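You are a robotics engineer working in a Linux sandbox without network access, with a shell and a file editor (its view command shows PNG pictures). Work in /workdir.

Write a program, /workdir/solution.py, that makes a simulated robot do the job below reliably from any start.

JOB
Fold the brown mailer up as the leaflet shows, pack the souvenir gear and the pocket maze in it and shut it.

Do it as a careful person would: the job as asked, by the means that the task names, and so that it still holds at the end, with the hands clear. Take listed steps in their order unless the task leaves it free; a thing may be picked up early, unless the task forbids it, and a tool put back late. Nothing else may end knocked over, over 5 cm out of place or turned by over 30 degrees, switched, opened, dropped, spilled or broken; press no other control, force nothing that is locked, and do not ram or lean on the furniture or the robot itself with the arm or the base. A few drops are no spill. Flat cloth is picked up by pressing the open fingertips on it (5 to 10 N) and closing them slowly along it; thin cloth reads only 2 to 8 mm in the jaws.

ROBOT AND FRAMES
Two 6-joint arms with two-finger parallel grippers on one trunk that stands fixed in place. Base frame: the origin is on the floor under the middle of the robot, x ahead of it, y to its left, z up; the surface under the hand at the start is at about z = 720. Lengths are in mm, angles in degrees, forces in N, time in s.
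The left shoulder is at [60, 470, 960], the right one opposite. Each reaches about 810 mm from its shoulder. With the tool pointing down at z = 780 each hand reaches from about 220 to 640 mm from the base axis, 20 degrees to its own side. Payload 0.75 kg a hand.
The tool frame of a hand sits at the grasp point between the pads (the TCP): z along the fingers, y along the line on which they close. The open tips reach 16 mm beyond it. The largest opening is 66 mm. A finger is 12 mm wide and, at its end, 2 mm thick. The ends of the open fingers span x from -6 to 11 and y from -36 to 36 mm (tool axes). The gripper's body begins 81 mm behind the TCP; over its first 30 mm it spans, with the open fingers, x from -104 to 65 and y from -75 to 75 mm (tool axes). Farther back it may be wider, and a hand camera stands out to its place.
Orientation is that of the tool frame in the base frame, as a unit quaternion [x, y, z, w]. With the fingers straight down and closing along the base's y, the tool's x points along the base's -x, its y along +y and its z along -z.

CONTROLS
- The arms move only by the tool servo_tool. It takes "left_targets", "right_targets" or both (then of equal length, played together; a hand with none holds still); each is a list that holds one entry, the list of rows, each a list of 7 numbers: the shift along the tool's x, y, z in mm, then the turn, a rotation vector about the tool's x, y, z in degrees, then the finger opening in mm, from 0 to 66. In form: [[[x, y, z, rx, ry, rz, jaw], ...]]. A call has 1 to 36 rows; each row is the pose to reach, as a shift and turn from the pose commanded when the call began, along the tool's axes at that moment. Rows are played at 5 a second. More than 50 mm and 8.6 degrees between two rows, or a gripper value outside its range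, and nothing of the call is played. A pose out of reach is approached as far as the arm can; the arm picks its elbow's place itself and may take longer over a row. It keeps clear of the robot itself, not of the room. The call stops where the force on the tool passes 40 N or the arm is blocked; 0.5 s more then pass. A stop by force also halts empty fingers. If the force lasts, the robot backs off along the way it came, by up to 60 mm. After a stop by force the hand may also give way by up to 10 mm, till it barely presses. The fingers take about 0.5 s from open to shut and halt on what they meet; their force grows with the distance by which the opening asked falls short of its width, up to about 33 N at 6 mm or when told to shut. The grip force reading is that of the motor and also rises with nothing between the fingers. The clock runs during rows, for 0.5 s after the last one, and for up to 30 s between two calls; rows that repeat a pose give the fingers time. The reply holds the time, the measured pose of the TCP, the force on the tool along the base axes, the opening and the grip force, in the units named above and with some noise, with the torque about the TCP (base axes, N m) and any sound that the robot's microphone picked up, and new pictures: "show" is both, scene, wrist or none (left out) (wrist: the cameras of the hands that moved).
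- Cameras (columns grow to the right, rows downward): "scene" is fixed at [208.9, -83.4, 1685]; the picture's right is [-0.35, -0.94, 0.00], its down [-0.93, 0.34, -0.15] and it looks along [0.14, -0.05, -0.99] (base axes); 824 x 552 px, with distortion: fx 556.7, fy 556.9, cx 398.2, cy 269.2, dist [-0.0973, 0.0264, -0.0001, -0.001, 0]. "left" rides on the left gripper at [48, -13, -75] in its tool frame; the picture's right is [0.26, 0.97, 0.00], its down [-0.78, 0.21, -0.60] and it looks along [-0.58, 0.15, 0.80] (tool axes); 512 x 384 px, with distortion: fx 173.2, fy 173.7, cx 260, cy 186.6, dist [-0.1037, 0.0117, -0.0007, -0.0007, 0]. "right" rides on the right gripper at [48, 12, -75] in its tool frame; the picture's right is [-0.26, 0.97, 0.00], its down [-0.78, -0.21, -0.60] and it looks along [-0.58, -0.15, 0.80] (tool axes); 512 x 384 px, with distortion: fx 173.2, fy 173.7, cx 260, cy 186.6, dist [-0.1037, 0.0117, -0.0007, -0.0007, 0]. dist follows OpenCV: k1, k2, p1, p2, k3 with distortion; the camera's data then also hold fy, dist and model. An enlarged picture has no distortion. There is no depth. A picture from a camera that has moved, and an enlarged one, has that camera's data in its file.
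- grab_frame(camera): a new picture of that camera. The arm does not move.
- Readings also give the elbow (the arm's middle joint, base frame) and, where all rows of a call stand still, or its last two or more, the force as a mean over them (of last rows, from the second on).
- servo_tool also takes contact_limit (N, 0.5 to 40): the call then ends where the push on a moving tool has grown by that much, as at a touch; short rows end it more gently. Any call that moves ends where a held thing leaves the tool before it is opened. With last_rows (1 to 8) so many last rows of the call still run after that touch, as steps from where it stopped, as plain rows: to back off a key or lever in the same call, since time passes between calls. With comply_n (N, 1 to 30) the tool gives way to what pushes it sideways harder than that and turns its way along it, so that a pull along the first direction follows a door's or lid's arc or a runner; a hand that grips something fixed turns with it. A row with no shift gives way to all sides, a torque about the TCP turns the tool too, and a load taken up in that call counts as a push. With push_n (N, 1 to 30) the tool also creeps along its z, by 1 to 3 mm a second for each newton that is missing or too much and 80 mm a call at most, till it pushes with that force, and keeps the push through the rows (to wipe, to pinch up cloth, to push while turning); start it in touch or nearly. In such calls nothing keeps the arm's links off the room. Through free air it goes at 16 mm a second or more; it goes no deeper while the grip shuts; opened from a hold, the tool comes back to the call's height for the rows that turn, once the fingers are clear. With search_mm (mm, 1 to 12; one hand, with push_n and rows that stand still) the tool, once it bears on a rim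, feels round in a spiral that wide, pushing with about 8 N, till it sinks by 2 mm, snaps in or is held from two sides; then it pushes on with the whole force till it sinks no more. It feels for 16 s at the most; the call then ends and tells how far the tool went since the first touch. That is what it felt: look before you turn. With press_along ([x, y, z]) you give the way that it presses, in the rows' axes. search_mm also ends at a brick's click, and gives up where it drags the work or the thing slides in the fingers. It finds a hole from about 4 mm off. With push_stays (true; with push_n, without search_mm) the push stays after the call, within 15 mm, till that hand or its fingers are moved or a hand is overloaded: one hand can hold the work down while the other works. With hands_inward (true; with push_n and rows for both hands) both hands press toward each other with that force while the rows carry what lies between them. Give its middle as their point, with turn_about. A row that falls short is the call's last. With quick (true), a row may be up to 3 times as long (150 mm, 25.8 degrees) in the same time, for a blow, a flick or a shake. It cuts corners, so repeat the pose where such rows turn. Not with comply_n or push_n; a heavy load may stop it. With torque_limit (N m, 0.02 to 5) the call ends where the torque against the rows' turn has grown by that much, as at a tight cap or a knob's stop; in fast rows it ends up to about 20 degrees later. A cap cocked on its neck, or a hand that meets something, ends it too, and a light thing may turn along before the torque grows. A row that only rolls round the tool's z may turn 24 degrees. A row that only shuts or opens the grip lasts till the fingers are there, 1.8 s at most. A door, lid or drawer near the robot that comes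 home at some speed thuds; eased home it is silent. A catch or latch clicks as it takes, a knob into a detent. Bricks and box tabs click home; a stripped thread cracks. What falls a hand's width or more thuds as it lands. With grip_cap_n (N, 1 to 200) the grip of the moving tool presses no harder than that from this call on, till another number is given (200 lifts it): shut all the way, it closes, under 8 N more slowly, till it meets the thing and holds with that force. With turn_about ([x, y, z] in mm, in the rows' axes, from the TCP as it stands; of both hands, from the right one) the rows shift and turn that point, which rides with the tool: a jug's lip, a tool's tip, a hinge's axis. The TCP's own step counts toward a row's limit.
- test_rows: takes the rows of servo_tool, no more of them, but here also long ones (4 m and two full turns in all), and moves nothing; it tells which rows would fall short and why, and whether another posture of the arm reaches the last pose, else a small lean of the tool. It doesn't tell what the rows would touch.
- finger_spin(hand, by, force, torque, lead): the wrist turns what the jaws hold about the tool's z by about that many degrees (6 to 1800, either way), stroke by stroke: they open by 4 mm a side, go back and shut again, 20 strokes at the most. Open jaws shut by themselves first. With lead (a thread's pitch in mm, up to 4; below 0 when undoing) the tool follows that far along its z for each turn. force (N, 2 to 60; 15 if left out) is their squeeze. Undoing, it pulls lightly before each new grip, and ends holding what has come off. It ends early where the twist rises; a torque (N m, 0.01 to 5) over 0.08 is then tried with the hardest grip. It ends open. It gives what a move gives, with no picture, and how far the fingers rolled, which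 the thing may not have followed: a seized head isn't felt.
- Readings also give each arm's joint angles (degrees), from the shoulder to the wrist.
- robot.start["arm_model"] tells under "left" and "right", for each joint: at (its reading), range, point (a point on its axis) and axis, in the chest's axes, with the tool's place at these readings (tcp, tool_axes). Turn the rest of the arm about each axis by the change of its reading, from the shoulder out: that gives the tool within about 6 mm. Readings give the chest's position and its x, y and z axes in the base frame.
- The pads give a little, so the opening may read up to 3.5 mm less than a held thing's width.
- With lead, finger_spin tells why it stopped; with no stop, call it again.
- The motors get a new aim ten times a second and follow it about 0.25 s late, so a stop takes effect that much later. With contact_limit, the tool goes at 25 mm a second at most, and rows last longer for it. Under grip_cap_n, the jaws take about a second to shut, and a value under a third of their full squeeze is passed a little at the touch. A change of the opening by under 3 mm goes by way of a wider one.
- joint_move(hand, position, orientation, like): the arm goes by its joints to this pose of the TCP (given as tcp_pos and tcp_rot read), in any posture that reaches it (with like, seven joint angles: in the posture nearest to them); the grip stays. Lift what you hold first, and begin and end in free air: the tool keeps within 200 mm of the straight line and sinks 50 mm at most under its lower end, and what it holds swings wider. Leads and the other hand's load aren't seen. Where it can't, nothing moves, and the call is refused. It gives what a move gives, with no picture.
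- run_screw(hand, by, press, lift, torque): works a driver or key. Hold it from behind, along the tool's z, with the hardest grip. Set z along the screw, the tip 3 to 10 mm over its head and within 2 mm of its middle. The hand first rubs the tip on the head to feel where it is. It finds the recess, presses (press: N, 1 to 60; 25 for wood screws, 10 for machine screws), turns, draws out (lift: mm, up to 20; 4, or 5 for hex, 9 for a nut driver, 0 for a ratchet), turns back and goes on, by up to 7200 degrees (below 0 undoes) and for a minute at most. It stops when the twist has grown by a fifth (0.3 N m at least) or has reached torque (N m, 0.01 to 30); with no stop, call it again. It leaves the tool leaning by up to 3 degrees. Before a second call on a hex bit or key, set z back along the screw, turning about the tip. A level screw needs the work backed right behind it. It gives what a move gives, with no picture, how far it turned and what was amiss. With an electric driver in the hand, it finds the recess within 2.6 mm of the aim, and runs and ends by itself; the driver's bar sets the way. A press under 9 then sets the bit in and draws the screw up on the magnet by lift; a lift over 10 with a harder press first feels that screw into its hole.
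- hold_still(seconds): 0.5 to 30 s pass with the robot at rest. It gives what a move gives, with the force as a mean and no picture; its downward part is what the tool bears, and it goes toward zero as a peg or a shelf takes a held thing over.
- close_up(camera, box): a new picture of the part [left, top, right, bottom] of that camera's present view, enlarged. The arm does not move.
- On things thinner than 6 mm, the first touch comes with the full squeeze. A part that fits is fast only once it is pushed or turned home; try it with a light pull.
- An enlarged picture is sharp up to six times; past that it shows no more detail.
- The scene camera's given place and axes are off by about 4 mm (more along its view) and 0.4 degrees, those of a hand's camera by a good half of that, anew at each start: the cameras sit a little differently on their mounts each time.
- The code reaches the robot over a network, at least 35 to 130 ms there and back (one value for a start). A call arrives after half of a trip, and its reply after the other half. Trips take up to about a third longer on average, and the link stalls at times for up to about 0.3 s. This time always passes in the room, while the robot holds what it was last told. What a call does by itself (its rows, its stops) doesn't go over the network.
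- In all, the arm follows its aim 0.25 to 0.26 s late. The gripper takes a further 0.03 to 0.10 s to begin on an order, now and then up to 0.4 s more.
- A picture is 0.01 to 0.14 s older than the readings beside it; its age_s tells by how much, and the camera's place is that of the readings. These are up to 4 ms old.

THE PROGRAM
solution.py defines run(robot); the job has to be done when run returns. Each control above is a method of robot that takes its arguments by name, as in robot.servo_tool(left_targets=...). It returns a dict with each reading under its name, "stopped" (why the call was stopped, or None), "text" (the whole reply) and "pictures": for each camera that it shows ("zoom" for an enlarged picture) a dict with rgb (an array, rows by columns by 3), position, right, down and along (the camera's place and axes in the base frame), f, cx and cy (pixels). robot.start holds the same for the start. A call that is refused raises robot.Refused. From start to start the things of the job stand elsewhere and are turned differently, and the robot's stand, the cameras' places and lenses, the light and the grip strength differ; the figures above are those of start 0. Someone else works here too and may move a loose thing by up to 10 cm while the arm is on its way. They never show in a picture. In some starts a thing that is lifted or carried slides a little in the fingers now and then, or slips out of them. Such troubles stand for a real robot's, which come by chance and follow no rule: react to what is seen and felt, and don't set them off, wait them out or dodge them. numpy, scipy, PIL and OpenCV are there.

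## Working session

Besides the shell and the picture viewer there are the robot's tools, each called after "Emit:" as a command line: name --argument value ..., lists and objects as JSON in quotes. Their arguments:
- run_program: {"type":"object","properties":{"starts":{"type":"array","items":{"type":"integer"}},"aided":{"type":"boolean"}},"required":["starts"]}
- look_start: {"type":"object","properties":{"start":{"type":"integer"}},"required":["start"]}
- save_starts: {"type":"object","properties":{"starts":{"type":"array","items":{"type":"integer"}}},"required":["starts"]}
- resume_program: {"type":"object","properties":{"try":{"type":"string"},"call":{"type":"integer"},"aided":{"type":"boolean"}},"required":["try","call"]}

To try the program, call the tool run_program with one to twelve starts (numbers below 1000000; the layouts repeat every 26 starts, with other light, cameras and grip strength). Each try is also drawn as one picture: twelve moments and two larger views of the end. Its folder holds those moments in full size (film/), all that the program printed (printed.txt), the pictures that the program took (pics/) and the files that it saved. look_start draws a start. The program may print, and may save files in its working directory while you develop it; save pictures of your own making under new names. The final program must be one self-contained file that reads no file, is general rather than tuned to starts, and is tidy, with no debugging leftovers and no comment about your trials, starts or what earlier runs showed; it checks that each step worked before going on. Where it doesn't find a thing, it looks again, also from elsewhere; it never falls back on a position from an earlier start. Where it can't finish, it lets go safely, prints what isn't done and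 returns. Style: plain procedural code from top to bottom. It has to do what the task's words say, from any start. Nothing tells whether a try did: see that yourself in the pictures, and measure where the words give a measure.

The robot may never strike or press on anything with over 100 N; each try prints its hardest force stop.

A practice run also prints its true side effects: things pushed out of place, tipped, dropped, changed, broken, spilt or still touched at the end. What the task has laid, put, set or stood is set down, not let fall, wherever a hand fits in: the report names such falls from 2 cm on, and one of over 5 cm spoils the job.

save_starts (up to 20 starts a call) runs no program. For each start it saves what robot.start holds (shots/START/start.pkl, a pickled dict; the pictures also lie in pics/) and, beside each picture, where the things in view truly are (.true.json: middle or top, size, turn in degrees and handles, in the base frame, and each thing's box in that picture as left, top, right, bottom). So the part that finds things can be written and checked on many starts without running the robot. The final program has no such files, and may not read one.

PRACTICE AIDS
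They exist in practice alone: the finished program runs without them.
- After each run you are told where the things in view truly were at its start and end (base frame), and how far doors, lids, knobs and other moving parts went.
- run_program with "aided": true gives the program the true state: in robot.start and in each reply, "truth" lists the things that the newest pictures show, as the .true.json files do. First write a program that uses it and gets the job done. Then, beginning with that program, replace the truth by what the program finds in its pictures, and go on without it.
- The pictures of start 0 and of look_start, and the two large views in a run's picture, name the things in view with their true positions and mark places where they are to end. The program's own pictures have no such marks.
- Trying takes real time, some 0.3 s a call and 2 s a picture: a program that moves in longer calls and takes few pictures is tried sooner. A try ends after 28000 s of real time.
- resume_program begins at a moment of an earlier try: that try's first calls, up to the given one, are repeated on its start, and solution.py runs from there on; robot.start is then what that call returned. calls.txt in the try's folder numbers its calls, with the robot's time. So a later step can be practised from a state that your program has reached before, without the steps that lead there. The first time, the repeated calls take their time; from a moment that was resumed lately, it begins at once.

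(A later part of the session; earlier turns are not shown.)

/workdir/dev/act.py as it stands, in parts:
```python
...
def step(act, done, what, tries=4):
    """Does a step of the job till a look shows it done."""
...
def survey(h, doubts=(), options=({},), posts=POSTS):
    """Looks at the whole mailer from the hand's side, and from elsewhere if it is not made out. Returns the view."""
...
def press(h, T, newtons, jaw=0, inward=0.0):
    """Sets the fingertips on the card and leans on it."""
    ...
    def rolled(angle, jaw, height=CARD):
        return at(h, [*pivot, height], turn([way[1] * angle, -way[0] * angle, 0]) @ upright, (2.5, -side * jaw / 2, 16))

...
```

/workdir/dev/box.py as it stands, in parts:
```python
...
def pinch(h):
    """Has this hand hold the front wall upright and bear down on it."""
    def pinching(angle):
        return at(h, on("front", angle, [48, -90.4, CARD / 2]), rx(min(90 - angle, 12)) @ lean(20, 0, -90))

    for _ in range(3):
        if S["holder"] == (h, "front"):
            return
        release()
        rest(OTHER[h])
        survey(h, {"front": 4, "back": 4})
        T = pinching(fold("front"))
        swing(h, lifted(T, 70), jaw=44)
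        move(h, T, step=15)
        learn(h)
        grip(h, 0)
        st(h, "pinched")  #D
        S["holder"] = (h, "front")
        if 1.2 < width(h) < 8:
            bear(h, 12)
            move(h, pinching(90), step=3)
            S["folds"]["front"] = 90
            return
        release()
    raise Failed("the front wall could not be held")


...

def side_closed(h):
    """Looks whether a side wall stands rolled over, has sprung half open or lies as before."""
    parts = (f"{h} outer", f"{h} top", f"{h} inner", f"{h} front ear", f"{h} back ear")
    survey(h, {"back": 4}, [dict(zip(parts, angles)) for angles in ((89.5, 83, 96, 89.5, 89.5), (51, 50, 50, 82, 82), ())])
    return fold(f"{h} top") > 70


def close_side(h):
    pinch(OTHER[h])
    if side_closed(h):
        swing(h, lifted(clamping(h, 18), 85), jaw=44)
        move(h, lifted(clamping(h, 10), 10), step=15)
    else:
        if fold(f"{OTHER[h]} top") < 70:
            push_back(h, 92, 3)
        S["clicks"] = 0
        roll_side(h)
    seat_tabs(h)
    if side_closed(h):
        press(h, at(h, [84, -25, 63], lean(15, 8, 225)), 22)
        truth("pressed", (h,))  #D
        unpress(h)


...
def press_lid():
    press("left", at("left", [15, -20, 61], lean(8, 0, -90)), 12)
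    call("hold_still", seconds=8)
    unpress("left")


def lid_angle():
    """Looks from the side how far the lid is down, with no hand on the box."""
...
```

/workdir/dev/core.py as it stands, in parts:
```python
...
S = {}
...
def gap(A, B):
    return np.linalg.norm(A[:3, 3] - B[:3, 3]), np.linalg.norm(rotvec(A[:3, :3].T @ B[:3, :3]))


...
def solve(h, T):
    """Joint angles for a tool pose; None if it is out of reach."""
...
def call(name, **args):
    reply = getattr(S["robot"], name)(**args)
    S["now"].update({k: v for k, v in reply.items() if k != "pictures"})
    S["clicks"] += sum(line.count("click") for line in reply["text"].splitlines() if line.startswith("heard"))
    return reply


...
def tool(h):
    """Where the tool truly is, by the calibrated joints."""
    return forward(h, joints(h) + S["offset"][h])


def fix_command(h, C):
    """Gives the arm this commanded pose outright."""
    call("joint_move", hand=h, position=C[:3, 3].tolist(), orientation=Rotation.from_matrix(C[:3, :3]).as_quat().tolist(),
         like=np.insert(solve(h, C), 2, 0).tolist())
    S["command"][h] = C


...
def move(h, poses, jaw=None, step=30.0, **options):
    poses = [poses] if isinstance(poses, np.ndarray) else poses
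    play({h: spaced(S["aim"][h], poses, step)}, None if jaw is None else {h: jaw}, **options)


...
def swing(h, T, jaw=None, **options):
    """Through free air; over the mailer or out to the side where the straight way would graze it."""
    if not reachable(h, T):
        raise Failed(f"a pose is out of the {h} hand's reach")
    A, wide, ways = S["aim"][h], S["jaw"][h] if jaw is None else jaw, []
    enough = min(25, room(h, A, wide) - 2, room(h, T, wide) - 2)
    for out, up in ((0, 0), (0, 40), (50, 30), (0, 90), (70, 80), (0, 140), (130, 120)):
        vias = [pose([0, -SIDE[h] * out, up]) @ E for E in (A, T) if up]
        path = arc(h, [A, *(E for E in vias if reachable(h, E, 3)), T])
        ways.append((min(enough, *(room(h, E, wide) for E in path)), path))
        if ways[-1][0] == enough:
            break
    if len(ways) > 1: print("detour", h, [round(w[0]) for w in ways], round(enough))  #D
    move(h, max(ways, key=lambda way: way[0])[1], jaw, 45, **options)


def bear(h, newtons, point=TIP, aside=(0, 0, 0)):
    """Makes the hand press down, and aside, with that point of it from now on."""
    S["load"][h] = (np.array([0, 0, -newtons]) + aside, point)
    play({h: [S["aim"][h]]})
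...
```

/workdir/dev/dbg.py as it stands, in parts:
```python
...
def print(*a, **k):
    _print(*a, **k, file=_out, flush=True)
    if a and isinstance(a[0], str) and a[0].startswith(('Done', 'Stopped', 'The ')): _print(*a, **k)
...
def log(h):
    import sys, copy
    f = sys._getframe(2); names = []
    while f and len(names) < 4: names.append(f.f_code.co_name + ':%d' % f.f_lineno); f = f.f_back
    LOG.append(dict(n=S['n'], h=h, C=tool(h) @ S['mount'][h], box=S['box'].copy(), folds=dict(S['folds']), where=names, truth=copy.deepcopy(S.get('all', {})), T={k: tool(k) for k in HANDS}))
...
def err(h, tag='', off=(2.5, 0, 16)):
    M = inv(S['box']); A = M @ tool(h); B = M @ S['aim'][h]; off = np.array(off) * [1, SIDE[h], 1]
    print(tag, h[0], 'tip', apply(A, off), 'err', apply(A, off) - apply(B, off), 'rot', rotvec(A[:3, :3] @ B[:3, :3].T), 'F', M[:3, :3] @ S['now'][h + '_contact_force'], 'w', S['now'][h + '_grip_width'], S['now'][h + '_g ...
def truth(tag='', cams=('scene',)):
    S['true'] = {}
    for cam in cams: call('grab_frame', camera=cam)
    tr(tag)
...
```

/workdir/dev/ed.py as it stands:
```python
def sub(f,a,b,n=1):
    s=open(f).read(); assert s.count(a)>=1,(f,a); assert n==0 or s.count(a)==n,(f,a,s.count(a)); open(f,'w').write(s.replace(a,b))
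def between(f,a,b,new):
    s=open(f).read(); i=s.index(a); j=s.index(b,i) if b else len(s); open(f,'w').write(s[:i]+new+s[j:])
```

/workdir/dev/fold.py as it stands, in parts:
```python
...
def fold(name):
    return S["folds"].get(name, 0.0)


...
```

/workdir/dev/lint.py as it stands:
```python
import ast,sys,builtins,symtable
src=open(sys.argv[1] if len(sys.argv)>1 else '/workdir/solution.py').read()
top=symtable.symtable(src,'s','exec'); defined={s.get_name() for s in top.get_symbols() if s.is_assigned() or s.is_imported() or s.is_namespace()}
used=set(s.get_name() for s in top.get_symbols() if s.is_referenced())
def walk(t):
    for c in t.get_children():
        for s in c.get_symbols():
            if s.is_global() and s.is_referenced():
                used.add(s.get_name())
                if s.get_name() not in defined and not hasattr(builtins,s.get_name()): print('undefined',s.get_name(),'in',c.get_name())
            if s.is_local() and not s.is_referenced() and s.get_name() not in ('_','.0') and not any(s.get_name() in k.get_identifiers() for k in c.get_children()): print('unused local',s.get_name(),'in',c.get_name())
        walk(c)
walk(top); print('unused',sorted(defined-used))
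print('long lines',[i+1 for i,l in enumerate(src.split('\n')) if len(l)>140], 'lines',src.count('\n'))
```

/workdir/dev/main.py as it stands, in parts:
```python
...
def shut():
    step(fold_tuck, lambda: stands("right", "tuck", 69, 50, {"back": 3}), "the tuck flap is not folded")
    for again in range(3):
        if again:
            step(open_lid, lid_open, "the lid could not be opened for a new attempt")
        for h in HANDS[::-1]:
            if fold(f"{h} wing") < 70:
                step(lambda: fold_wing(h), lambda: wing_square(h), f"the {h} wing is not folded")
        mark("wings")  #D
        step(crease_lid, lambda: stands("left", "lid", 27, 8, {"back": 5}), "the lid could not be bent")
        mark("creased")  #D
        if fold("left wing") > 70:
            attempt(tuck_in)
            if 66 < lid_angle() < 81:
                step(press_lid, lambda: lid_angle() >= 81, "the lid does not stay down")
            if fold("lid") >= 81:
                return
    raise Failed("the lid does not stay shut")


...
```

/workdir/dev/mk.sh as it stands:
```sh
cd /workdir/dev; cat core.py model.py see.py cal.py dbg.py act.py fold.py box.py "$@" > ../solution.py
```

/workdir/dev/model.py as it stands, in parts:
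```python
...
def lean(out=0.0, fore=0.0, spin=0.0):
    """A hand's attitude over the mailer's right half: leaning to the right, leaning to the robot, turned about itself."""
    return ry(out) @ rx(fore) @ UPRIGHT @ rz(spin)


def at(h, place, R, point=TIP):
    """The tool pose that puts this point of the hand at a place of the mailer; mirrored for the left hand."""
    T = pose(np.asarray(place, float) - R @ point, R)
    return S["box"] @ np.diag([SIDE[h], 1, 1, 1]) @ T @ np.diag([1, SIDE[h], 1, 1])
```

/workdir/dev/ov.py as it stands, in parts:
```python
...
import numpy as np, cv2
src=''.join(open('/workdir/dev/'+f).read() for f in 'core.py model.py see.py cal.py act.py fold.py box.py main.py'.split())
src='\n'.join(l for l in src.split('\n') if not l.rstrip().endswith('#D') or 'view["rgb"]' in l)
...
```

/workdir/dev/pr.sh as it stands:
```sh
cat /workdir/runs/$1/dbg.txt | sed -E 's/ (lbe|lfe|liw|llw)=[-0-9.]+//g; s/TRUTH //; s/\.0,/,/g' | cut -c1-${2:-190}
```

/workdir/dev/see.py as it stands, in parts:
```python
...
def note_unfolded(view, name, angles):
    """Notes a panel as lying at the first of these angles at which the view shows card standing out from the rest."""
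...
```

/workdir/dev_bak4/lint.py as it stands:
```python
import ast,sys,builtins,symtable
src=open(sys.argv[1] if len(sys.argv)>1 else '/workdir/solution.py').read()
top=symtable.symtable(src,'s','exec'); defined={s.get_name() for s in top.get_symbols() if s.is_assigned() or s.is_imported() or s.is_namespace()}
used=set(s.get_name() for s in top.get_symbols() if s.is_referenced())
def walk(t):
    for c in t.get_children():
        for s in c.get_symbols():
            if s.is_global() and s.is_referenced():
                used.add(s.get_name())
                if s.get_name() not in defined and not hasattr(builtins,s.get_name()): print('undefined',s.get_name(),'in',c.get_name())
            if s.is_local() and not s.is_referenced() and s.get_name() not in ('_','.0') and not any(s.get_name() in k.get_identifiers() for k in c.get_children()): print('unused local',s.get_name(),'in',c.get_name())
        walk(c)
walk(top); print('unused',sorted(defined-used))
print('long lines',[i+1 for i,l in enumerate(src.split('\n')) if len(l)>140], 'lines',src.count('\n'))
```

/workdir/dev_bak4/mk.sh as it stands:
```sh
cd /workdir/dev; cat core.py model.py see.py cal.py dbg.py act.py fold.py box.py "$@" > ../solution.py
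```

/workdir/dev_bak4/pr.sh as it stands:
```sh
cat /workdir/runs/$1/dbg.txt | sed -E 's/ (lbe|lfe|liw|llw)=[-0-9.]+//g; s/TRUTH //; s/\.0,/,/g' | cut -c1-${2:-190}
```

```bash
cd /workdir/dev; cat > /tmp/e1.py <<'EOF'
import sys; sys.path.insert(0,'/workdir/dev')
from ed import *
between('box.py','def side_closed(h):','def close_side(h):','''def side_closed(h):
    """Looks whether a side wall stands rolled over, has sprung half open or has not been rolled."""
    outer = f"{h} outer"
    parts = (outer, f"{h} top", f"{h} inner", f"{h} front ear", f"{h} back ear")
    closed, *loose = (dict(zip(parts, angles)) for angles in ((89.5, 83, 96, 89.5, 89.5), (51, 50, 50, 82, 82), (42, 0, 15, 82, 82)))
    note_unfolded(survey(h, {"back": 4}, [closed, *loose]), outer, (35,))
    if fold(outer) < 70:
        survey(h, {"back": 4, outer: 8}, loose)
    return fold(f"{h} top") > 70


''')
sub('core.py','''    call("joint_move", hand=h, position=C[:3, 3].tolist(), orientation=Rotation.from_matrix(C[:3, :3]).as_quat().tolist(),
         like=np.insert(solve(h, C), 2, 0).tolist())
''','''    for _ in range(3):
        reply = call("joint_move", hand=h, position=C[:3, 3].tolist(), orientation=Rotation.from_matrix(C[:3, :3]).as_quat().tolist(),
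                     like=np.insert(solve(h, C), 2, 0).tolist())
        if reply["stopped"]: print("stopped: fix", S["n"], reply["stopped"])  #D
        if not reply["stopped"]:
            break
''')
sub('core.py','''    move(h, max(ways, key=lambda way: way[0])[1], jaw, 45, **options)
''','''    move(h, max(ways, key=lambda way: way[0])[1], jaw, 45, **options)
    if "mount" in S and gap(tool(h), T)[0] > 5:
        print("resync", h, gap(tool(h), T)[0])  #D
        fix_command(h, S["command"][h])
        print("   then", gap(tool(h), T)[0])  #D
''')
sub('box.py','''    press("left", at("left", [15, -20, 61], lean(8, 0, -90)), 12)
    call("hold_still", seconds=8)
''','''    press("left", at("left", [15, -25, 59], lean(8, 0, -90)), 12)
    call("hold_still", seconds=5)
    truth("lid pressed"); err("left")  #D
''')
sub('main.py','''            if 66 < lid_angle() < 81:
                step(press_lid, lambda: lid_angle() >= 81, "the lid does not stay down")
            if fold("lid") >= 81:
                return
''','''            if lid_angle() > 66:
                step(press_lid, lambda: lid_angle() >= 81, "the lid does not stay down")
                return
''')
EOF
python /tmp/e1.py; cat ed.py; grep -n "side_closed" -A12 box.py | sed -n 1,20p; sh pr.sh 070_start6 | tail -32
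```

```text
def sub(f,a,b,n=1):
    s=open(f).read(); assert s.count(a)>=1,(f,a); assert n==0 or s.count(a)==n,(f,a,s.count(a)); open(f,'w').write(s.replace(a,b))
def between(f,a,b,new):
    s=open(f).read(); i=s.index(a); j=s.index(b,i) if b else len(s); open(f,'w').write(s[:i]+new+s[j:])
104:def side_closed(h):
105-    """Looks whether a side wall stands rolled over, has sprung half open or has not been rolled."""
106-    outer = f"{h} outer"
107-    parts = (outer, f"{h} top", f"{h} inner", f"{h} front ear", f"{h} back ear")
108-    closed, *loose = (dict(zip(parts, angles)) for angles in ((89.5, 83, 96, 89.5, 89.5), (51, 50, 50, 82, 82), (42, 0, 15, 82, 82)))
109-    note_unfolded(survey(h, {"back": 4}, [closed, *loose]), outer, (35,))
110-    if fold(outer) < 70:
111-        survey(h, {"back": 4, outer: 8}, loose)
112-    return fold(f"{h} top") > 70
113-
114-
115-def close_side(h):
116-    pinch(OTHER[h])
117:    if side_closed(h):
118-        swing(h, lifted(clamping(h, 18), 85), jaw=44)
119-        move(h, lifted(clamping(h, 10), 10), step=15)
120-    else:
121-        if fold(f"{OTHER[h]} top") < 70:
122-            push_back(h, 92, 3)
123-        S["clicks"] = 0
  fit left 0.98 [345.   35.7] -89.8 moved [-1.   0.6] b=81.8
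survey [344, 39, 721.0] -90.0 0 bw=83.6 fw=90.8 low=89.6 lwt=83.1 rbe=90.1 rfe=90.0 riw=97.7 rlw=93.2 row=90.4 rwt=81.5 tf=68.9
detour left [6, 20] 20
lid (np.float64(37.0), 86) [342, 40, 721.0] -88.0 0 bw=91.3 fw=90.8 lwt=83.1 l=48.5 rfe=89.9 riw=97.7 rlw=93.2 row=90.4 rwt=81.5 tf=68.8
 l tip [-10.8 -46.6 115.8] err [0.7 3.  2.4] rot [ 0.5 -0.4  0. ] F [2.  3.1 4.7] w 65.8 0.5
lid (65, 86) [342, 40, 721.0] -88.0 0 bw=91.3 fw=90.7 lwt=83.1 l=23.4 rfe=89.9 riw=97.7 rlw=93.2 row=90.4 rwt=81.5 tf=68.8
 l tip [-11.  -18.  138.8] err [ 0.6 -1.1 -0.4] rot [-0.1 -0.3 -0.1] F [-9.3 -5.6 -0.9] w 66.2 0.0
detour left [4, 9] 9
  fit left 0.96 0.71 [341.6  39.8] -88.6 moved [-4.1 -3.4] l=22.1 b=91.5
survey [342, 40, 721.0] -88.0 0 bw=91.3 fw=90.7 low=89.6 lwt=83.1 l=23.1 rfe=90.0 riw=97.7 rlw=93.1 row=90.4 rwt=81.5 tf=68.8
 None None None 
MARK creased call 589 t 1189.2
  fit left 0.98 [342.1  39.4] -88.6 moved [0.4 0.5] b=91.7
survey [342, 40, 721.0] -88.0 0 bw=91.3 fw=90.7 low=89.6 lwt=83.1 l=23.1 rfe=89.9 riw=97.7 rlw=93.1 row=90.4 rwt=81.5 tf=68.8
lid (np.float64(37.0), 86) [342, 40, 721.0] -88.0 0 bw=91.3 fw=90.7 lwt=83.1 l=50.3 rfe=90.0 riw=97.7 rlw=93.1 row=90.4 rwt=81.6 tf=69.3
 l tip [-11.  -47.3 115.7] err [0.5 2.3 2.3] rot [ 0.4 -0.1  0.2] F [1.9 2.5 4.8] w 65.6 1.1
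lid (36, 65, 118) [342, 40, 721.0] -88.0 0 fw=90.7 lwt=83.1 l=58.1 rfe=89.8 riw=97.7 rlw=93.1 row=90.3 rwt=81.6 tf=113.9
 l tip [-10.8 -22.4  92.3] err [ 0.7 -3.5 -0.6] rot [-0.3  0.   0.1] F [7.1 0.3 0. ] w 38.3 1.3
stopped: 598 stopped in row 6 (left hand): the held thing left the tool; the commanded pose is now the measured one
lid (13, 65, 100, 15) [340, 41, 721.0] -88.0 0 fw=90.5 lwt=83.1 l=70.3 rfe=89.7 riw=97.7 rlw=93.1 row=90.2 rwt=81.5 tf=114.3
 l tip [-11.2 -27.   77.8] err [0.4 3.8 5.3] rot [ 0.5 -0.1 -0.2] F [-11.1  -3.4   5. ] w 38.8 4.6
lid (-1, 67) [336, 42, 721.0] -85.0 0 fw=89.5 lwt=83.1 l=83.9 rfe=89.6 riw=97.7 rlw=93.1 row=90.0 rwt=81.5 tf=95.3
 l tip [ -9.1 -45.9  67.6] err [2.4 2.8 6.9] rot [ 0.8 -0.7 -0.1] F [-1.1  0.1  7.3] w 65.9 0.5
detour left [13, 25] 25
  fit left 0.96 0.96 0.71 0.55 [336.1  39.9] -84.6 moved [-0.7 -5.9] l=84.4
survey [335, 43, 721.0] -85.0 0 bw=91.3 fw=89.4 low=89.6 lwt=83.1 l=84.9 rfe=89.5 riw=97.7 rlw=93.1 row=89.6 rwt=81.5 tf=94.4
  probe lid 25 163 0.20
  probe lid 54 64 0.16
Done.
end [335, 43, 721.0] -85.0 0 low=89.6 lwt=83.1 l=84.9 row=89.6 rwt=81.5 tf=94.4
 None None None 
MARK end call 619 t 1242.0
```

```bash
cd /workdir; ls runs/070_start6; for s in 6 1 16 9 15 7 25 12; do python - <<EOF
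import pickle,glob,numpy as np
d='/workdir/runs/070_start$s'
L=pickle.load(open(d+'/log.pkl','rb'))
for e in L[::-1]:
    t=e['truth']
    if 'hold_wall' in ' '.join(e['where']) and t['souvenir gear']['n']>0:
        last=e
e=last; t=e['truth']; m=t['brown mailer']
B=e['box']
out=[]
for k in ('souvenir gear','pocket maze'):
    p=np.array(t[k]['centre'],float); q=B[:3,:3].T@(p-B[:3,3]); out.append((k[:4],q.round(1).tolist(),t[k]['n']))
print($s,e['n'],out)
EOF
done; grep -h "^down\|^inside" -A1 runs/070_start6/dbg.txt | cut -c1-150
```

```text
calls.txt
dbg.txt
film
film.png
log.pkl
pics
printed.txt
solution.py
state_104.pkl
state_161.pkl
state_216.pkl
state_259.pkl
state_303.pkl
state_351.pkl
state_413.pkl
state_456.pkl
state_512.pkl
state_578.pkl
state_589.pkl
state_619.pkl
6 514 [('souv', [32.4, -5.9, 11.0], 514), ('pock', [-36.7, 7.7, 11.0], 514)]
1 548 [('souv', [34.7, -2.6, 11.0], 548), ('pock', [-36.3, 13.4, 11.0], 548)]
16 519 [('souv', [-32.1, 9.0, 11.0], 519), ('pock', [35.6, -6.3, 11.0], 519)]
9 498 [('souv', [32.1, -9.9, 11.0], 498), ('pock', [-37.0, 5.7, 11.0], 498)]
15 518 [('souv', [31.1, -1.8, 11.0], 518), ('pock', [-38.0, 12.6, 11.0], 518)]
7 480 [('souv', [-36.4, 11.6, 11.0], 480), ('pock', [33.5, -2.1, 11.0], 480)]
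25 496 [('souv', [-35.2, 10.0, 11.0], 496), ('pock', [31.7, -5.6, 11.0], 496)]
12 504 [('souv', [31.0, 1.0, 11.0], 504), ('pock', [-39.1, 14.2, 11.0], 504)]
down j54.2 g33.0 F[12.4 -5.6  5. ] TRUTH [338.0, 39.0, 721.0] -91.0 0 bw=83.9 fw=91.0 lbe=89.4 lfe=89.5 liw=96.3 llw=14.8 low=89.6 lwt=82.9 rbe=89.4 r
 r tip [-35.2  11.2  18.2] err [-1.2  1.2  1.4] rot [ 0.3 -0.1  0.1] F [12.4 -5.6  5. ] w 54.2 33.0
inside pocket maze 714 [-36.3  11.   14. ]
detour right [18, 25] 25
--
down j52.4 g33.4 F[12.8 -5.7  5. ] TRUTH [338.0, 39.0, 721.0] -91.0 0 bw=83.9 fw=91.0 lbe=89.4 lfe=89.5 liw=96.3 llw=14.8 low=89.6 lwt=82.9 rbe=89.4 r
 r tip [32.1 -3.2 16.4] err [-0.9  0.8  1.8] rot [-0.  -0.1 -0. ] F [12.8 -5.7  5. ] w 52.4 33.4
inside souvenir gear 440 [33.7 -3.1 14. ]
  fit right 0.99 [340.1  39.4] -90.3 moved [-0.   0.2] b=84.0
```

```bash
cd /workdir; sh dev/mk.sh main.py; python -c "import solution"; python dev/lint.py | grep -v "unused local" | head; rm -f dbg.txt
```

```text
unused ['distance_map', 'edge_samples', 'os', 'restore', 'run']
long lines [594, 654, 801, 808, 820, 827, 831, 834, 1434] lines 1809
```

Emit:
run_program --starts '[10,0,2,3,4,5,8,11,13,14,17,18]' --aided true

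```text
start 10: the program ran to its end; ended at 1562 s after 791 calls; force stops 0; side effects: mailer right dust is still touched; mailer left dust is still touched; picture: runs/073_start10/film.png
truly, at the start (base frame, mm): brown mailer middle [402.0, 178.0, 722.0], turned -55.0 degrees; souvenir gear middle [487.0, -99.0, 728.0], turned -43.0 degrees; brown mailer inside top [406.0, 180.0, 723.0], turned -55.0 degrees; pocket maze middle [591.0, -236.0, 728.0], turned 134.0 degrees; brown mailer front wall middle [336.0, 131.0, 722.0], turned to -0.0 degrees (shut 90.0, open 0.0); brown mailer back wall middle [469.0, 226.0, 722.0], turned to -0.0 degrees (shut 90.0, open 0.0); brown mailer left outer wall middle [334.0, 274.0, 722.0], turned to -0.0 degrees (shut 90.0, open 0.0); brown mailer left front ear middle [274.0, 219.0, 722.0], turned to -0.0 degrees (shut 90.0, open 0.0); brown mailer right outer wall middle [471.0, 82.0, 722.0], turned to -0.0 degrees (shut 90.0, open 0.0); brown mailer right front ear middle [399.0, 43.0, 722.0], turned to -0.0 degrees (shut 90.0, open 0.0); brown mailer left back ear middle [405.0, 313.0, 722.0], turned to -0.0 degrees (shut 90.0, open 0.0); brown mailer left wall top middle [315.0, 301.0, 722.0], turned to -0.0 degrees (shut 90.0, open 0.0); brown mailer right back ear middle [531.0, 137.0, 722.0], turned to -0.0 degrees (shut 90.0, open 0.0); brown mailer right wall top middle [490.0, 55.0, 722.0], turned to -0.0 degrees (shut 90.0, open 0.0); brown mailer right inner wall middle [509.0, 29.0, 722.0], turned to -0.0 degrees (shut 90.0, open 0.0); brown mailer left inner wall middle [296.0, 327.0, 722.0], turned to -0.0 degrees (shut 90.0, open 0.0)
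truly, at the end (base frame, mm): brown mailer middle [197.0, -9.0, 708.0], turned -90.0 degrees; souvenir gear middle [171.0, -42.0, 710.0], turned -47.0 degrees; brown mailer inside top [201.0, -9.0, 711.0], turned -90.0 degrees; brown mailer right lid wing middle [204.0, -85.0, 829.0], turned to 92.0 degrees (shut 90.0, open 0.0); brown mailer left lid wing middle [204.0, 68.0, 829.0], turned to 88.7 degrees (shut 90.0, open 0.0); purple lead middle [343.0, 505.0, 723.0]; brown mailer right back ear middle [219.0, -94.0, 748.0], turned to 89.4 degrees (shut 90.0, open 0.0); purple plug middle [450.0, 468.0, 728.0], turned -90.0 degrees; brown mailer right wall top middle [178.0, -94.0, 764.0], turned to 79.6 degrees (shut 90.0, open 0.0); brown mailer left back ear middle [219.0, 76.0, 748.0], turned to 89.5 degrees (shut 90.0, open 0.0); brown mailer right outer wall middle [188.0, -97.0, 736.0], turned to 89.6 degrees (shut 90.0, open 0.0); brown mailer left wall top middle [178.0, 76.0, 764.0], turned to 82.0 degrees (shut 90.0, open 0.0); brown mailer right inner wall middle [187.0, -90.0, 738.0], turned to 99.6 degrees (shut 90.0, open 0.0); brown mailer left outer wall middle [188.0, 80.0, 736.0], turned to 89.5 degrees (shut 90.0, open 0.0); brown mailer lid middle [225.0, -9.0, 833.0], turned to -0.6 degrees (shut 90.0, open 0.0); brown mailer tuck flap middle [190.0, -9.0, 892.0], turned to 59.1 degrees (shut 90.0, open 0.0)
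truly, parts that move: brown mailer front wall turns from 90 (shut) to 0 (open) degrees: -0 at the start, -0 to 141.5 on the way, 89.5 at the end; brown mailer back wall turns from 90 (shut) to 0 (open) degrees: -0 at the start, -0.1 to 143.5 on the way, 82.6 at the end; brown mailer left outer wall turns from 90 (shut) to 0 (open) degrees: -0 at the start, -0.2 to 90.5 on the way, 89.5 at the end; brown mailer left front ear turns from 90 (shut) to 0 (open) degrees: -0 at the start, -13.8 to 141.9 on the way, 89.4 at the end; brown mailer right outer wall turns from 90 (shut) to 0 (open) degrees: -0 at the start, -0.2 to 90.5 on the way, 89.6 at the end; brown mailer right front ear turns from 90 (shut) to 0 (open) degrees: -0 at the start, -13.8 to 142.2 on the way, 89.5 at the end; brown mailer left back ear turns from 90 (shut) to 0 (open) degrees: -0 at the start, -17.9 to 135.4 on the way, 89.5 at the end; brown mailer left wall top turns from 90 (shut) to 0 (open) degrees: -0 at the start, -0.7 to 90.7 on the way, 82 at the end
The step broke off: a row fell short
The step broke off: the mailer was not made out
The step broke off: a row fell short
The step broke off: a row fell short
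The step broke off: a row fell short
The step broke off: a row fell short
The step broke off: a row fell short
Stopped: the lid does not stay shut. Not done: shut the mailer

start 0: the program ran to its end; ended at 1293 s after 633 calls; force stops 0; side effects: none; picture: runs/073_start0/film.png
truly, at the start (base frame, mm): brown mailer middle [318.0, -67.0, 721.0], turned -59.0 degrees; souvenir gear middle [303.0, -281.0, 728.0], turned 103.0 degrees; brown mailer inside top [321.0, -65.0, 723.0], turned -59.0 degrees; pocket maze middle [506.0, -253.0, 728.0], turned -45.0 degrees; brown mailer left back ear middle [331.0, 67.0, 721.0], turned to 0.0 degrees (shut 90.0, open 0.0); brown mailer back wall middle [388.0, -25.0, 721.0], turned to -0.0 degrees (shut 90.0, open 0.0); brown mailer left lid wing middle [406.0, 101.0, 721.0], turned to 0.0 degrees (shut 90.0, open 0.0); brown mailer left outer wall middle [257.0, 34.0, 721.0], turned to -0.0 degrees (shut 90.0, open 0.0); brown mailer lid middle [457.0, 17.0, 721.0], turned to -0.0 degrees (shut 90.0, open 0.0); brown mailer left wall top middle [240.0, 62.0, 721.0], turned to 0.0 degrees (shut 90.0, open 0.0); brown mailer right inner wall middle [413.0, -224.0, 721.0], turned to 0.0 degrees (shut 90.0, open 0.0); brown mailer left inner wall middle [223.0, 89.0, 721.0], turned to 0.0 degrees (shut 90.0, open 0.0); brown mailer right wall top middle [396.0, -196.0, 721.0], turned to 0.0 degrees (shut 90.0, open 0.0); brown mailer right front ear middle [305.0, -201.0, 721.0], turned to -0.0 degrees (shut 90.0, open 0.0); brown mailer right back ear middle [443.0, -118.0, 721.0], turned to 0.0 degrees (shut 90.0, open 0.0); brown mailer left front ear middle [193.0, -17.0, 721.0], turned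 to -0.0 degrees (shut 90.0, open 0.0)
truly, at the end (base frame, mm): brown mailer middle [346.0, 41.0, 721.0], turned -89.0 degrees; brown mailer left wall top middle [344.0, 126.0, 781.0], turned to 83.1 degrees (shut 90.0, open 0.0); purple plug middle [350.0, 418.0, 728.0], turned -90.0 degrees; brown mailer left outer wall middle [344.0, 130.0, 751.0], turned to 89.6 degrees (shut 90.0, open 0.0); brown mailer left inner wall middle [344.0, 122.0, 752.0], turned to 96.2 degrees (shut 90.0, open 0.0); brown mailer left lid wing middle [345.0, 117.0, 757.0], turned to 93.9 degrees (shut 90.0, open 0.0); purple lead middle [243.0, 455.0, 723.0]; brown mailer right wall top middle [348.0, -44.0, 781.0], turned to 81.6 degrees (shut 90.0, open 0.0); brown mailer lid middle [346.0, 41.0, 778.0], turned to 91.3 degrees (shut 90.0, open 0.0); brown mailer right outer wall middle [348.0, -47.0, 751.0], turned to 89.6 degrees (shut 90.0, open 0.0); brown mailer front wall middle [293.0, 40.0, 751.0], turned to 89.0 degrees (shut 90.0, open 0.0); brown mailer tuck flap middle [296.0, 40.0, 750.0], turned to 88.3 degrees (shut 90.0, open 0.0); brown mailer right inner wall middle [348.0, -40.0, 753.0], turned to 97.6 degrees (shut 90.0, open 0.0); brown mailer right lid wing middle [348.0, -35.0, 757.0], turned to 92.4 degrees (shut 90.0, open 0.0); brown mailer back wall middle [397.0, 42.0, 751.0], turned to 91.3 degrees (shut 90.0, open 0.0); blue plug middle [350.0, 553.0, 728.0], turned -90.0 degrees
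truly, parts that move: brown mailer left back ear turns from 90 (shut) to 0 (open) degrees: 0 at the start, -17.1 to 137.4 on the way, 89.5 at the end; brown mailer back wall turns from 90 (shut) to 0 (open) degrees: -0 at the start, -0.1 to 143.3 on the way, 91.3 at the end; brown mailer left lid wing turns from 90 (shut) to 0 (open) degrees: 0 at the start, 0 to 159.6 on the way, 93.9 at the end; brown mailer left outer wall turns from 90 (shut) to 0 (open) degrees: -0 at the start, -0.3 to 90.5 on the way, 89.6 at the end; brown mailer lid turns from 90 (shut) to 0 (open) degrees: -0 at the start, -3.1 to 91.3 on the way, 91.3 at the end; brown mailer left wall top turns from 90 (shut) to 0 (open) degrees: 0 at the start, 0 to 91.2 on the way, 83.1 at the end; brown mailer right inner wall turns from 90 (shut) to 0 (open) degrees: 0 at the start, 0 to 109.1 on the way, 97.6 at the end; brown mailer left inner wall turns from 90 (shut) to 0 (open) degrees: 0 at the start, 0 to 109.4 on the way, 96.2 at the end
Done.

start 2: the program ran to its end; ended at 1569 s after 762 calls; force stops 0; side effects: none; picture: runs/073_start2/film.png
truly, at the start (base frame, mm): brown mailer middle [335.0, 81.0, 721.0], turned -109.0 degrees; souvenir gear middle [293.0, -111.0, 731.0], turned -66.0 degrees; brown mailer inside top [339.0, 79.0, 723.0], turned -109.0 degrees; pocket maze middle [559.0, -127.0, 728.0], turned -70.0 degrees; brown mailer right inner wall middle [276.0, -93.0, 721.0], turned to 0.0 degrees (shut 90.0, open 0.0); brown mailer right wall top middle [287.0, -62.0, 721.0], turned to 0.0 degrees (shut 90.0, open 0.0); brown mailer front wall middle [258.0, 107.0, 722.0], turned to -0.0 degrees (shut 90.0, open 0.0); brown mailer left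 outer wall middle [373.0, 192.0, 721.0], turned to 0.0 degrees (shut 90.0, open 0.0); brown mailer left front ear middle [294.0, 209.0, 721.0], turned to -0.0 degrees (shut 90.0, open 0.0); brown mailer right back ear middle [377.0, -47.0, 721.0], turned to -0.0 degrees (shut 90.0, open 0.0); brown mailer right outer wall middle [297.0, -31.0, 721.0], turned to -0.0 degrees (shut 90.0, open 0.0); brown mailer left wall top middle [384.0, 223.0, 721.0], turned to 0.0 degrees (shut 90.0, open 0.0); brown mailer back wall middle [413.0, 54.0, 721.0], turned to -0.0 degrees (shut 90.0, open 0.0); brown mailer left back ear middle [446.0, 157.0, 721.0], turned to 0.0 degrees (shut 90.0, open 0.0); brown mailer left inner wall middle [394.0, 254.0, 721.0], turned to 0.0 degrees (shut 90.0, open 0.0); brown mailer right lid wing middle [458.0, -65.0, 721.0], turned to 0.0 degrees (shut 90.0, open 0.0)
truly, at the end (base frame, mm): brown mailer middle [352.0, 38.0, 721.0], turned -88.0 degrees; souvenir gear middle [348.0, 9.0, 731.0], turned -82.0 degrees; pocket maze middle [360.0, 77.0, 731.0], turned -57.0 degrees; brown mailer left wall top middle [349.0, 123.0, 781.0], turned to 83.2 degrees (shut 90.0, open 0.0); brown mailer left lid wing middle [346.0, 113.0, 793.0], turned to 94.4 degrees (shut 90.0, open 0.0); brown mailer left outer wall middle [349.0, 127.0, 751.0], turned to 89.6 degrees (shut 90.0, open 0.0); brown mailer left inner wall middle [349.0, 119.0, 752.0], turned to 96.1 degrees (shut 90.0, open 0.0); brown mailer tuck flap middle [297.0, 36.0, 831.0], turned to 56.2 degrees (shut 90.0, open 0.0); brown mailer lid middle [362.0, 39.0, 810.0], turned to 52.6 degrees (shut 90.0, open 0.0); brown mailer right wall top middle [355.0, -47.0, 781.0], turned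 to 84.8 degrees (shut 90.0, open 0.0); brown mailer right lid wing middle [352.0, -37.0, 793.0], turned to 94.0 degrees (shut 90.0, open 0.0); brown mailer right outer wall middle [356.0, -50.0, 751.0], turned to 89.6 degrees (shut 90.0, open 0.0); brown mailer front wall middle [300.0, 36.0, 751.0], turned to 91.3 degrees (shut 90.0, open 0.0); mailer leaflet middle [742.0, 232.0, 853.0], turned -95.0 degrees
truly, parts that move: brown mailer right inner wall turns from 90 (shut) to 0 (open) degrees: 0 at the start, -0.3 to 109.4 on the way, 94.5 at the end; brown mailer right wall top turns from 90 (shut) to 0 (open) degrees: 0 at the start, 0 to 84.8 on the way, 84.8 at the end; brown mailer front wall turns from 90 (shut) to 0 (open) degrees: -0 at the start, -0 to 143.3 on the way, 91.3 at the end; brown mailer left outer wall turns from 90 (shut) to 0 (open) degrees: 0 at the start, -0.2 to 90.5 on the way, 89.6 at the end; brown mailer left front ear turns from 90 (shut) to 0 (open) degrees: -0 at the start, -19.1 to 137.6 on the way, 89.5 at the end; brown mailer right back ear turns from 90 (shut) to 0 (open) degrees: -0 at the start, -16.4 to 140.5 on the way, 89.8 at the end; brown mailer right outer wall turns from 90 (shut) to 0 (open) degrees: -0 at the start, -0.2 to 90.6 on the way, 89.6 at the end; brown mailer left wall top turns from 90 (shut) to 0 (open) degrees: 0 at the start, -0.1 to 91.1 on the way, 83.2 at the end
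Stopped: the lid does not stay shut. Not done: shut the mailer

start 3: the program ran to its end; ended at 1192 s after 586 calls; force stops 1, the hardest at 40 N; side effects: none; picture: runs/073_start3/film.png
truly, at the start (base frame, mm): brown mailer middle [299.0, 157.0, 721.0], turned -68.0 degrees; souvenir gear middle [404.0, -101.0, 728.0], turned 23.0 degrees; brown mailer inside top [303.0, 158.0, 723.0], turned -68.0 degrees; pocket maze middle [526.0, -84.0, 728.0], turned 65.0 degrees; brown mailer left lid wing middle [413.0, 309.0, 721.0], turned to 0.0 degrees (shut 90.0, open 0.0); brown mailer lid middle [450.0, 218.0, 721.0], turned to -0.0 degrees (shut 90.0, open 0.0); brown mailer left back ear middle [333.0, 287.0, 721.0], turned to 0.0 degrees (shut 90.0, open 0.0); brown mailer tuck flap middle [521.0, 247.0, 721.0], turned to -0.0 degrees (shut 90.0, open 0.0); brown mailer back wall middle [376.0, 188.0, 721.0], turned to -0.0 degrees (shut 90.0, open 0.0); brown mailer left outer wall middle [255.0, 266.0, 721.0], turned to -0.0 degrees (shut 90.0, open 0.0); brown mailer right lid wing middle [487.0, 127.0, 721.0], turned to 0.0 degrees (shut 90.0, open 0.0); brown mailer left wall top middle [243.0, 297.0, 721.0], turned to 0.0 degrees (shut 90.0, open 0.0); brown mailer left inner wall middle [231.0, 327.0, 721.0], turned to 0.0 degrees (shut 90.0, open 0.0); brown mailer right back ear middle [415.0, 87.0, 721.0], turned to 0.0 degrees (shut 90.0, open 0.0); brown mailer right inner wall middle [368.0, -13.0, 721.0], turned to 0.0 degrees (shut 90.0, open 0.0); brown mailer right wall top middle [356.0, 17.0, 721.0], turned to 0.0 degrees (shut 90.0, open 0.0)
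truly, at the end (base frame, mm): brown mailer left wall top middle [332.0, 123.0, 781.0], turned to 82.4 degrees (shut 90.0, open 0.0); brown mailer left outer wall middle [331.0, 127.0, 751.0], turned to 89.6 degrees (shut 90.0, open 0.0); brown mailer left inner wall middle [332.0, 120.0, 752.0], turned to 96.9 degrees (shut 90.0, open 0.0); brown mailer left lid wing middle [333.0, 114.0, 757.0], turned to 94.4 degrees (shut 90.0, open 0.0); brown mailer right wall top middle [345.0, -47.0, 781.0], turned to 82.1 degrees (shut 90.0, open 0.0); brown mailer lid middle [338.0, 38.0, 778.0], turned to 91.3 degrees (shut 90.0, open 0.0); brown mailer right outer wall middle [345.0, -50.0, 751.0], turned to 89.6 degrees (shut 90.0, open 0.0); brown mailer right inner wall middle [344.0, -43.0, 752.0], turned to 97.1 degrees (shut 90.0, open 0.0); brown mailer right lid wing middle [345.0, -38.0, 757.0], turned to 91.9 degrees (shut 90.0, open 0.0); brown mailer back wall middle [390.0, 42.0, 751.0], turned to 91.3 degrees (shut 90.0, open 0.0); brown mailer tuck flap middle [288.0, 35.0, 750.0], turned to 88.3 degrees (shut 90.0, open 0.0); brown mailer front wall middle [285.0, 34.0, 751.0], turned to 89.0 degrees (shut 90.0, open 0.0); purple plug middle [400.0, 568.0, 728.0], turned -90.0 degrees; purple lead middle [293.0, 605.0, 723.0]; purple plug middle [400.0, 642.0, 728.0], turned -90.0 degrees
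truly, parts that move: brown mailer left lid wing turns from 90 (shut) to 0 (open) degrees: 0 at the start, 0 to 160.5 on the way, 94.4 at the end; brown mailer lid turns from 90 (shut) to 0 (open) degrees: -0 at the start, -2.9 to 91.3 on the way, 91.3 at the end; brown mailer left back ear turns from 90 (shut) to 0 (open) degrees: 0 at the start, -16.9 to 137 on the way, 89.5 at the end; brown mailer tuck flap turns from 90 (shut) to 0 (open) degrees: -0 at the start, -0 to 121.7 on the way, 88.3 at the end; brown mailer back wall turns from 90 (shut) to 0 (open) degrees: -0 at the start, -0.1 to 143.1 on the way, 91.3 at the end; brown mailer left outer wall turns from 90 (shut) to 0 (open) degrees: -0 at the start, -0.2 to 90.5 on the way, 89.6 at the end; brown mailer right lid wing turns from 90 (shut) to 0 (open) degrees: 0 at the start, -0.5 to 158.1 on the way, 91.9 at the end; brown mailer left wall top turns from 90 (shut) to 0 (open) degrees: 0 at the start, 0 to 92.2 on the way, 82.4 at the end
The step broke off: stopped in row 25 (left hand): the force on the tool passed its limit at 40 N (the readings are from after the stop); the commanded pose is now the measured one
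Done.

start 4: the program ran to its end; ended at 1319 s after 673 calls; force stops 0; side effects: none; picture: runs/073_start4/film.png
truly, at the start (base frame, mm): brown mailer middle [325.0, -11.0, 721.0], turned -58.0 degrees; souvenir gear middle [286.0, -186.0, 730.0], turned 99.0 degrees; brown mailer inside top [328.0, -9.0, 723.0], turned -58.0 degrees; pocket maze middle [531.0, -117.0, 728.0], turned -58.0 degrees; brown mailer right inner wall middle [423.0, -165.0, 721.0], turned to 0.0 degrees (shut 90.0, open 0.0); brown mailer right front ear middle [315.0, -145.0, 721.0], turned to -0.0 degrees (shut 90.0, open 0.0); brown mailer right wall top middle [406.0, -138.0, 721.0], turned to 0.0 degrees (shut 90.0, open 0.0); brown mailer right outer wall middle [388.0, -110.0, 721.0], turned to -0.0 degrees (shut 90.0, open 0.0); brown mailer left outer wall middle [262.0, 89.0, 721.0], turned to -0.0 degrees (shut 90.0, open 0.0); brown mailer left wall top middle [244.0, 117.0, 721.0], turned to 0.0 degrees (shut 90.0, open 0.0); brown mailer left front ear middle [199.0, 37.0, 721.0], turned to -0.0 degrees (shut 90.0, open 0.0); brown mailer left back ear middle [335.0, 124.0, 721.0], turned to 0.0 degrees (shut 90.0, open 0.0); brown mailer front wall middle [256.0, -55.0, 721.0], turned to -0.0 degrees (shut 90.0, open 0.0); brown mailer back wall middle [394.0, 33.0, 721.0], turned to -0.0 degrees (shut 90.0, open 0.0); brown mailer left inner wall middle [227.0, 144.0, 721.0], turned to 0.0 degrees (shut 90.0, open 0.0); brown mailer right back ear middle [451.0, -59.0, 721.0], turned to 0.0 degrees (shut 90.0, open 0.0)
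truly, at the end (base frame, mm): brown mailer left wall top middle [336.0, 125.0, 781.0], turned to 81.9 degrees (shut 90.0, open 0.0); brown mailer left outer wall middle [336.0, 129.0, 751.0], turned to 89.6 degrees (shut 90.0, open 0.0); brown mailer left inner wall middle [336.0, 122.0, 752.0], turned to 97.3 degrees (shut 90.0, open 0.0); brown mailer left lid wing middle [337.0, 116.0, 757.0], turned to 93.8 degrees (shut 90.0, open 0.0); brown mailer right wall top middle [347.0, -45.0, 781.0], turned to 82.7 degrees (shut 90.0, open 0.0); brown mailer lid middle [341.0, 40.0, 778.0], turned to 91.3 degrees (shut 90.0, open 0.0); purple plug middle [400.0, 518.0, 728.0], turned -90.0 degrees; brown mailer right outer wall middle [347.0, -48.0, 751.0], turned to 89.6 degrees (shut 90.0, open 0.0); brown mailer right inner wall middle [346.0, -41.0, 752.0], turned to 96.5 degrees (shut 90.0, open 0.0); brown mailer front wall middle [288.0, 37.0, 751.0], turned to 89.0 degrees (shut 90.0, open 0.0); brown mailer tuck flap middle [291.0, 37.0, 750.0], turned to 88.3 degrees (shut 90.0, open 0.0); brown mailer right lid wing middle [347.0, -36.0, 757.0], turned to 92.1 degrees (shut 90.0, open 0.0); brown mailer back wall middle [393.0, 44.0, 751.0], turned to 91.3 degrees (shut 90.0, open 0.0); purple lead middle [293.0, 555.0, 723.0]
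truly, parts that move: brown mailer right inner wall turns from 90 (shut) to 0 (open) degrees: 0 at the start, 0 to 109.3 on the way, 96.5 at the end; brown mailer right front ear turns from 90 (shut) to 0 (open) degrees: -0 at the start, -18.2 to 139.9 on the way, 89.5 at the end; brown mailer right wall top turns from 90 (shut) to 0 (open) degrees: 0 at the start, 0 to 84.7 on the way, 82.7 at the end; brown mailer right outer wall turns from 90 (shut) to 0 (open) degrees: -0 at the start, -0.2 to 90.6 on the way, 89.6 at the end; brown mailer left outer wall turns from 90 (shut) to 0 (open) degrees: -0 at the start, -0.2 to 90.5 on the way, 89.6 at the end; brown mailer left wall top turns from 90 (shut) to 0 (open) degrees: 0 at the start, 0 to 90.1 on the way, 81.9 at the end; brown mailer left front ear turns from 90 (shut) to 0 (open) degrees: -0 at the start, -18.2 to 136 on the way, 89.5 at the end; brown mailer left back ear turns from 90 (shut) to 0 (open) degrees: 0 at the start, -15.5 to 136.3 on the way, 89.5 at the end
Done.

start 5: the program ran to its end; ended at 1294 s after 629 calls; force stops 0; side effects: none; picture: runs/073_start5/film.png
truly, at the start (base frame, mm): brown mailer middle [289.0, 23.0, 721.0], turned -113.0 degrees; souvenir gear middle [323.0, -282.0, 728.0], turned 63.0 degrees; brown mailer inside top [293.0, 21.0, 723.0], turned -113.0 degrees; pocket maze middle [437.0, -141.0, 731.0], turned 165.0 degrees; brown mailer back wall middle [365.0, -9.0, 721.0], turned to -0.0 degrees (shut 90.0, open 0.0); brown mailer right lid wing middle [402.0, -131.0, 721.0], turned to -0.0 degrees (shut 90.0, open 0.0); brown mailer left back ear middle [405.0, 91.0, 721.0], turned to 0.0 degrees (shut 90.0, open 0.0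); brown mailer left outer wall middle [334.0, 132.0, 721.0], turned to -0.0 degrees (shut 90.0, open 0.0); brown mailer lid middle [439.0, -40.0, 721.0], turned to -0.0 degrees (shut 90.0, open 0.0); brown mailer left wall top middle [347.0, 162.0, 721.0], turned to -0.0 degrees (shut 90.0, open 0.0); brown mailer left lid wing middle [477.0, 51.0, 721.0], turned to 0.0 degrees (shut 90.0, open 0.0); brown mailer right back ear middle [322.0, -108.0, 721.0], turned to 0.0 degrees (shut 90.0, open 0.0); brown mailer front wall middle [214.0, 54.0, 721.0], turned to -0.0 degrees (shut 90.0, open 0.0); brown mailer left front ear middle [256.0, 153.0, 721.0], turned to -0.0 degrees (shut 90.0, open 0.0); brown mailer left inner wall middle [359.0, 192.0, 721.0], turned to -0.0 degrees (shut 90.0, open 0.0); brown mailer right inner wall middle [219.0, -146.0, 722.0], turned to -0.0 degrees (shut 90.0, open 0.0)
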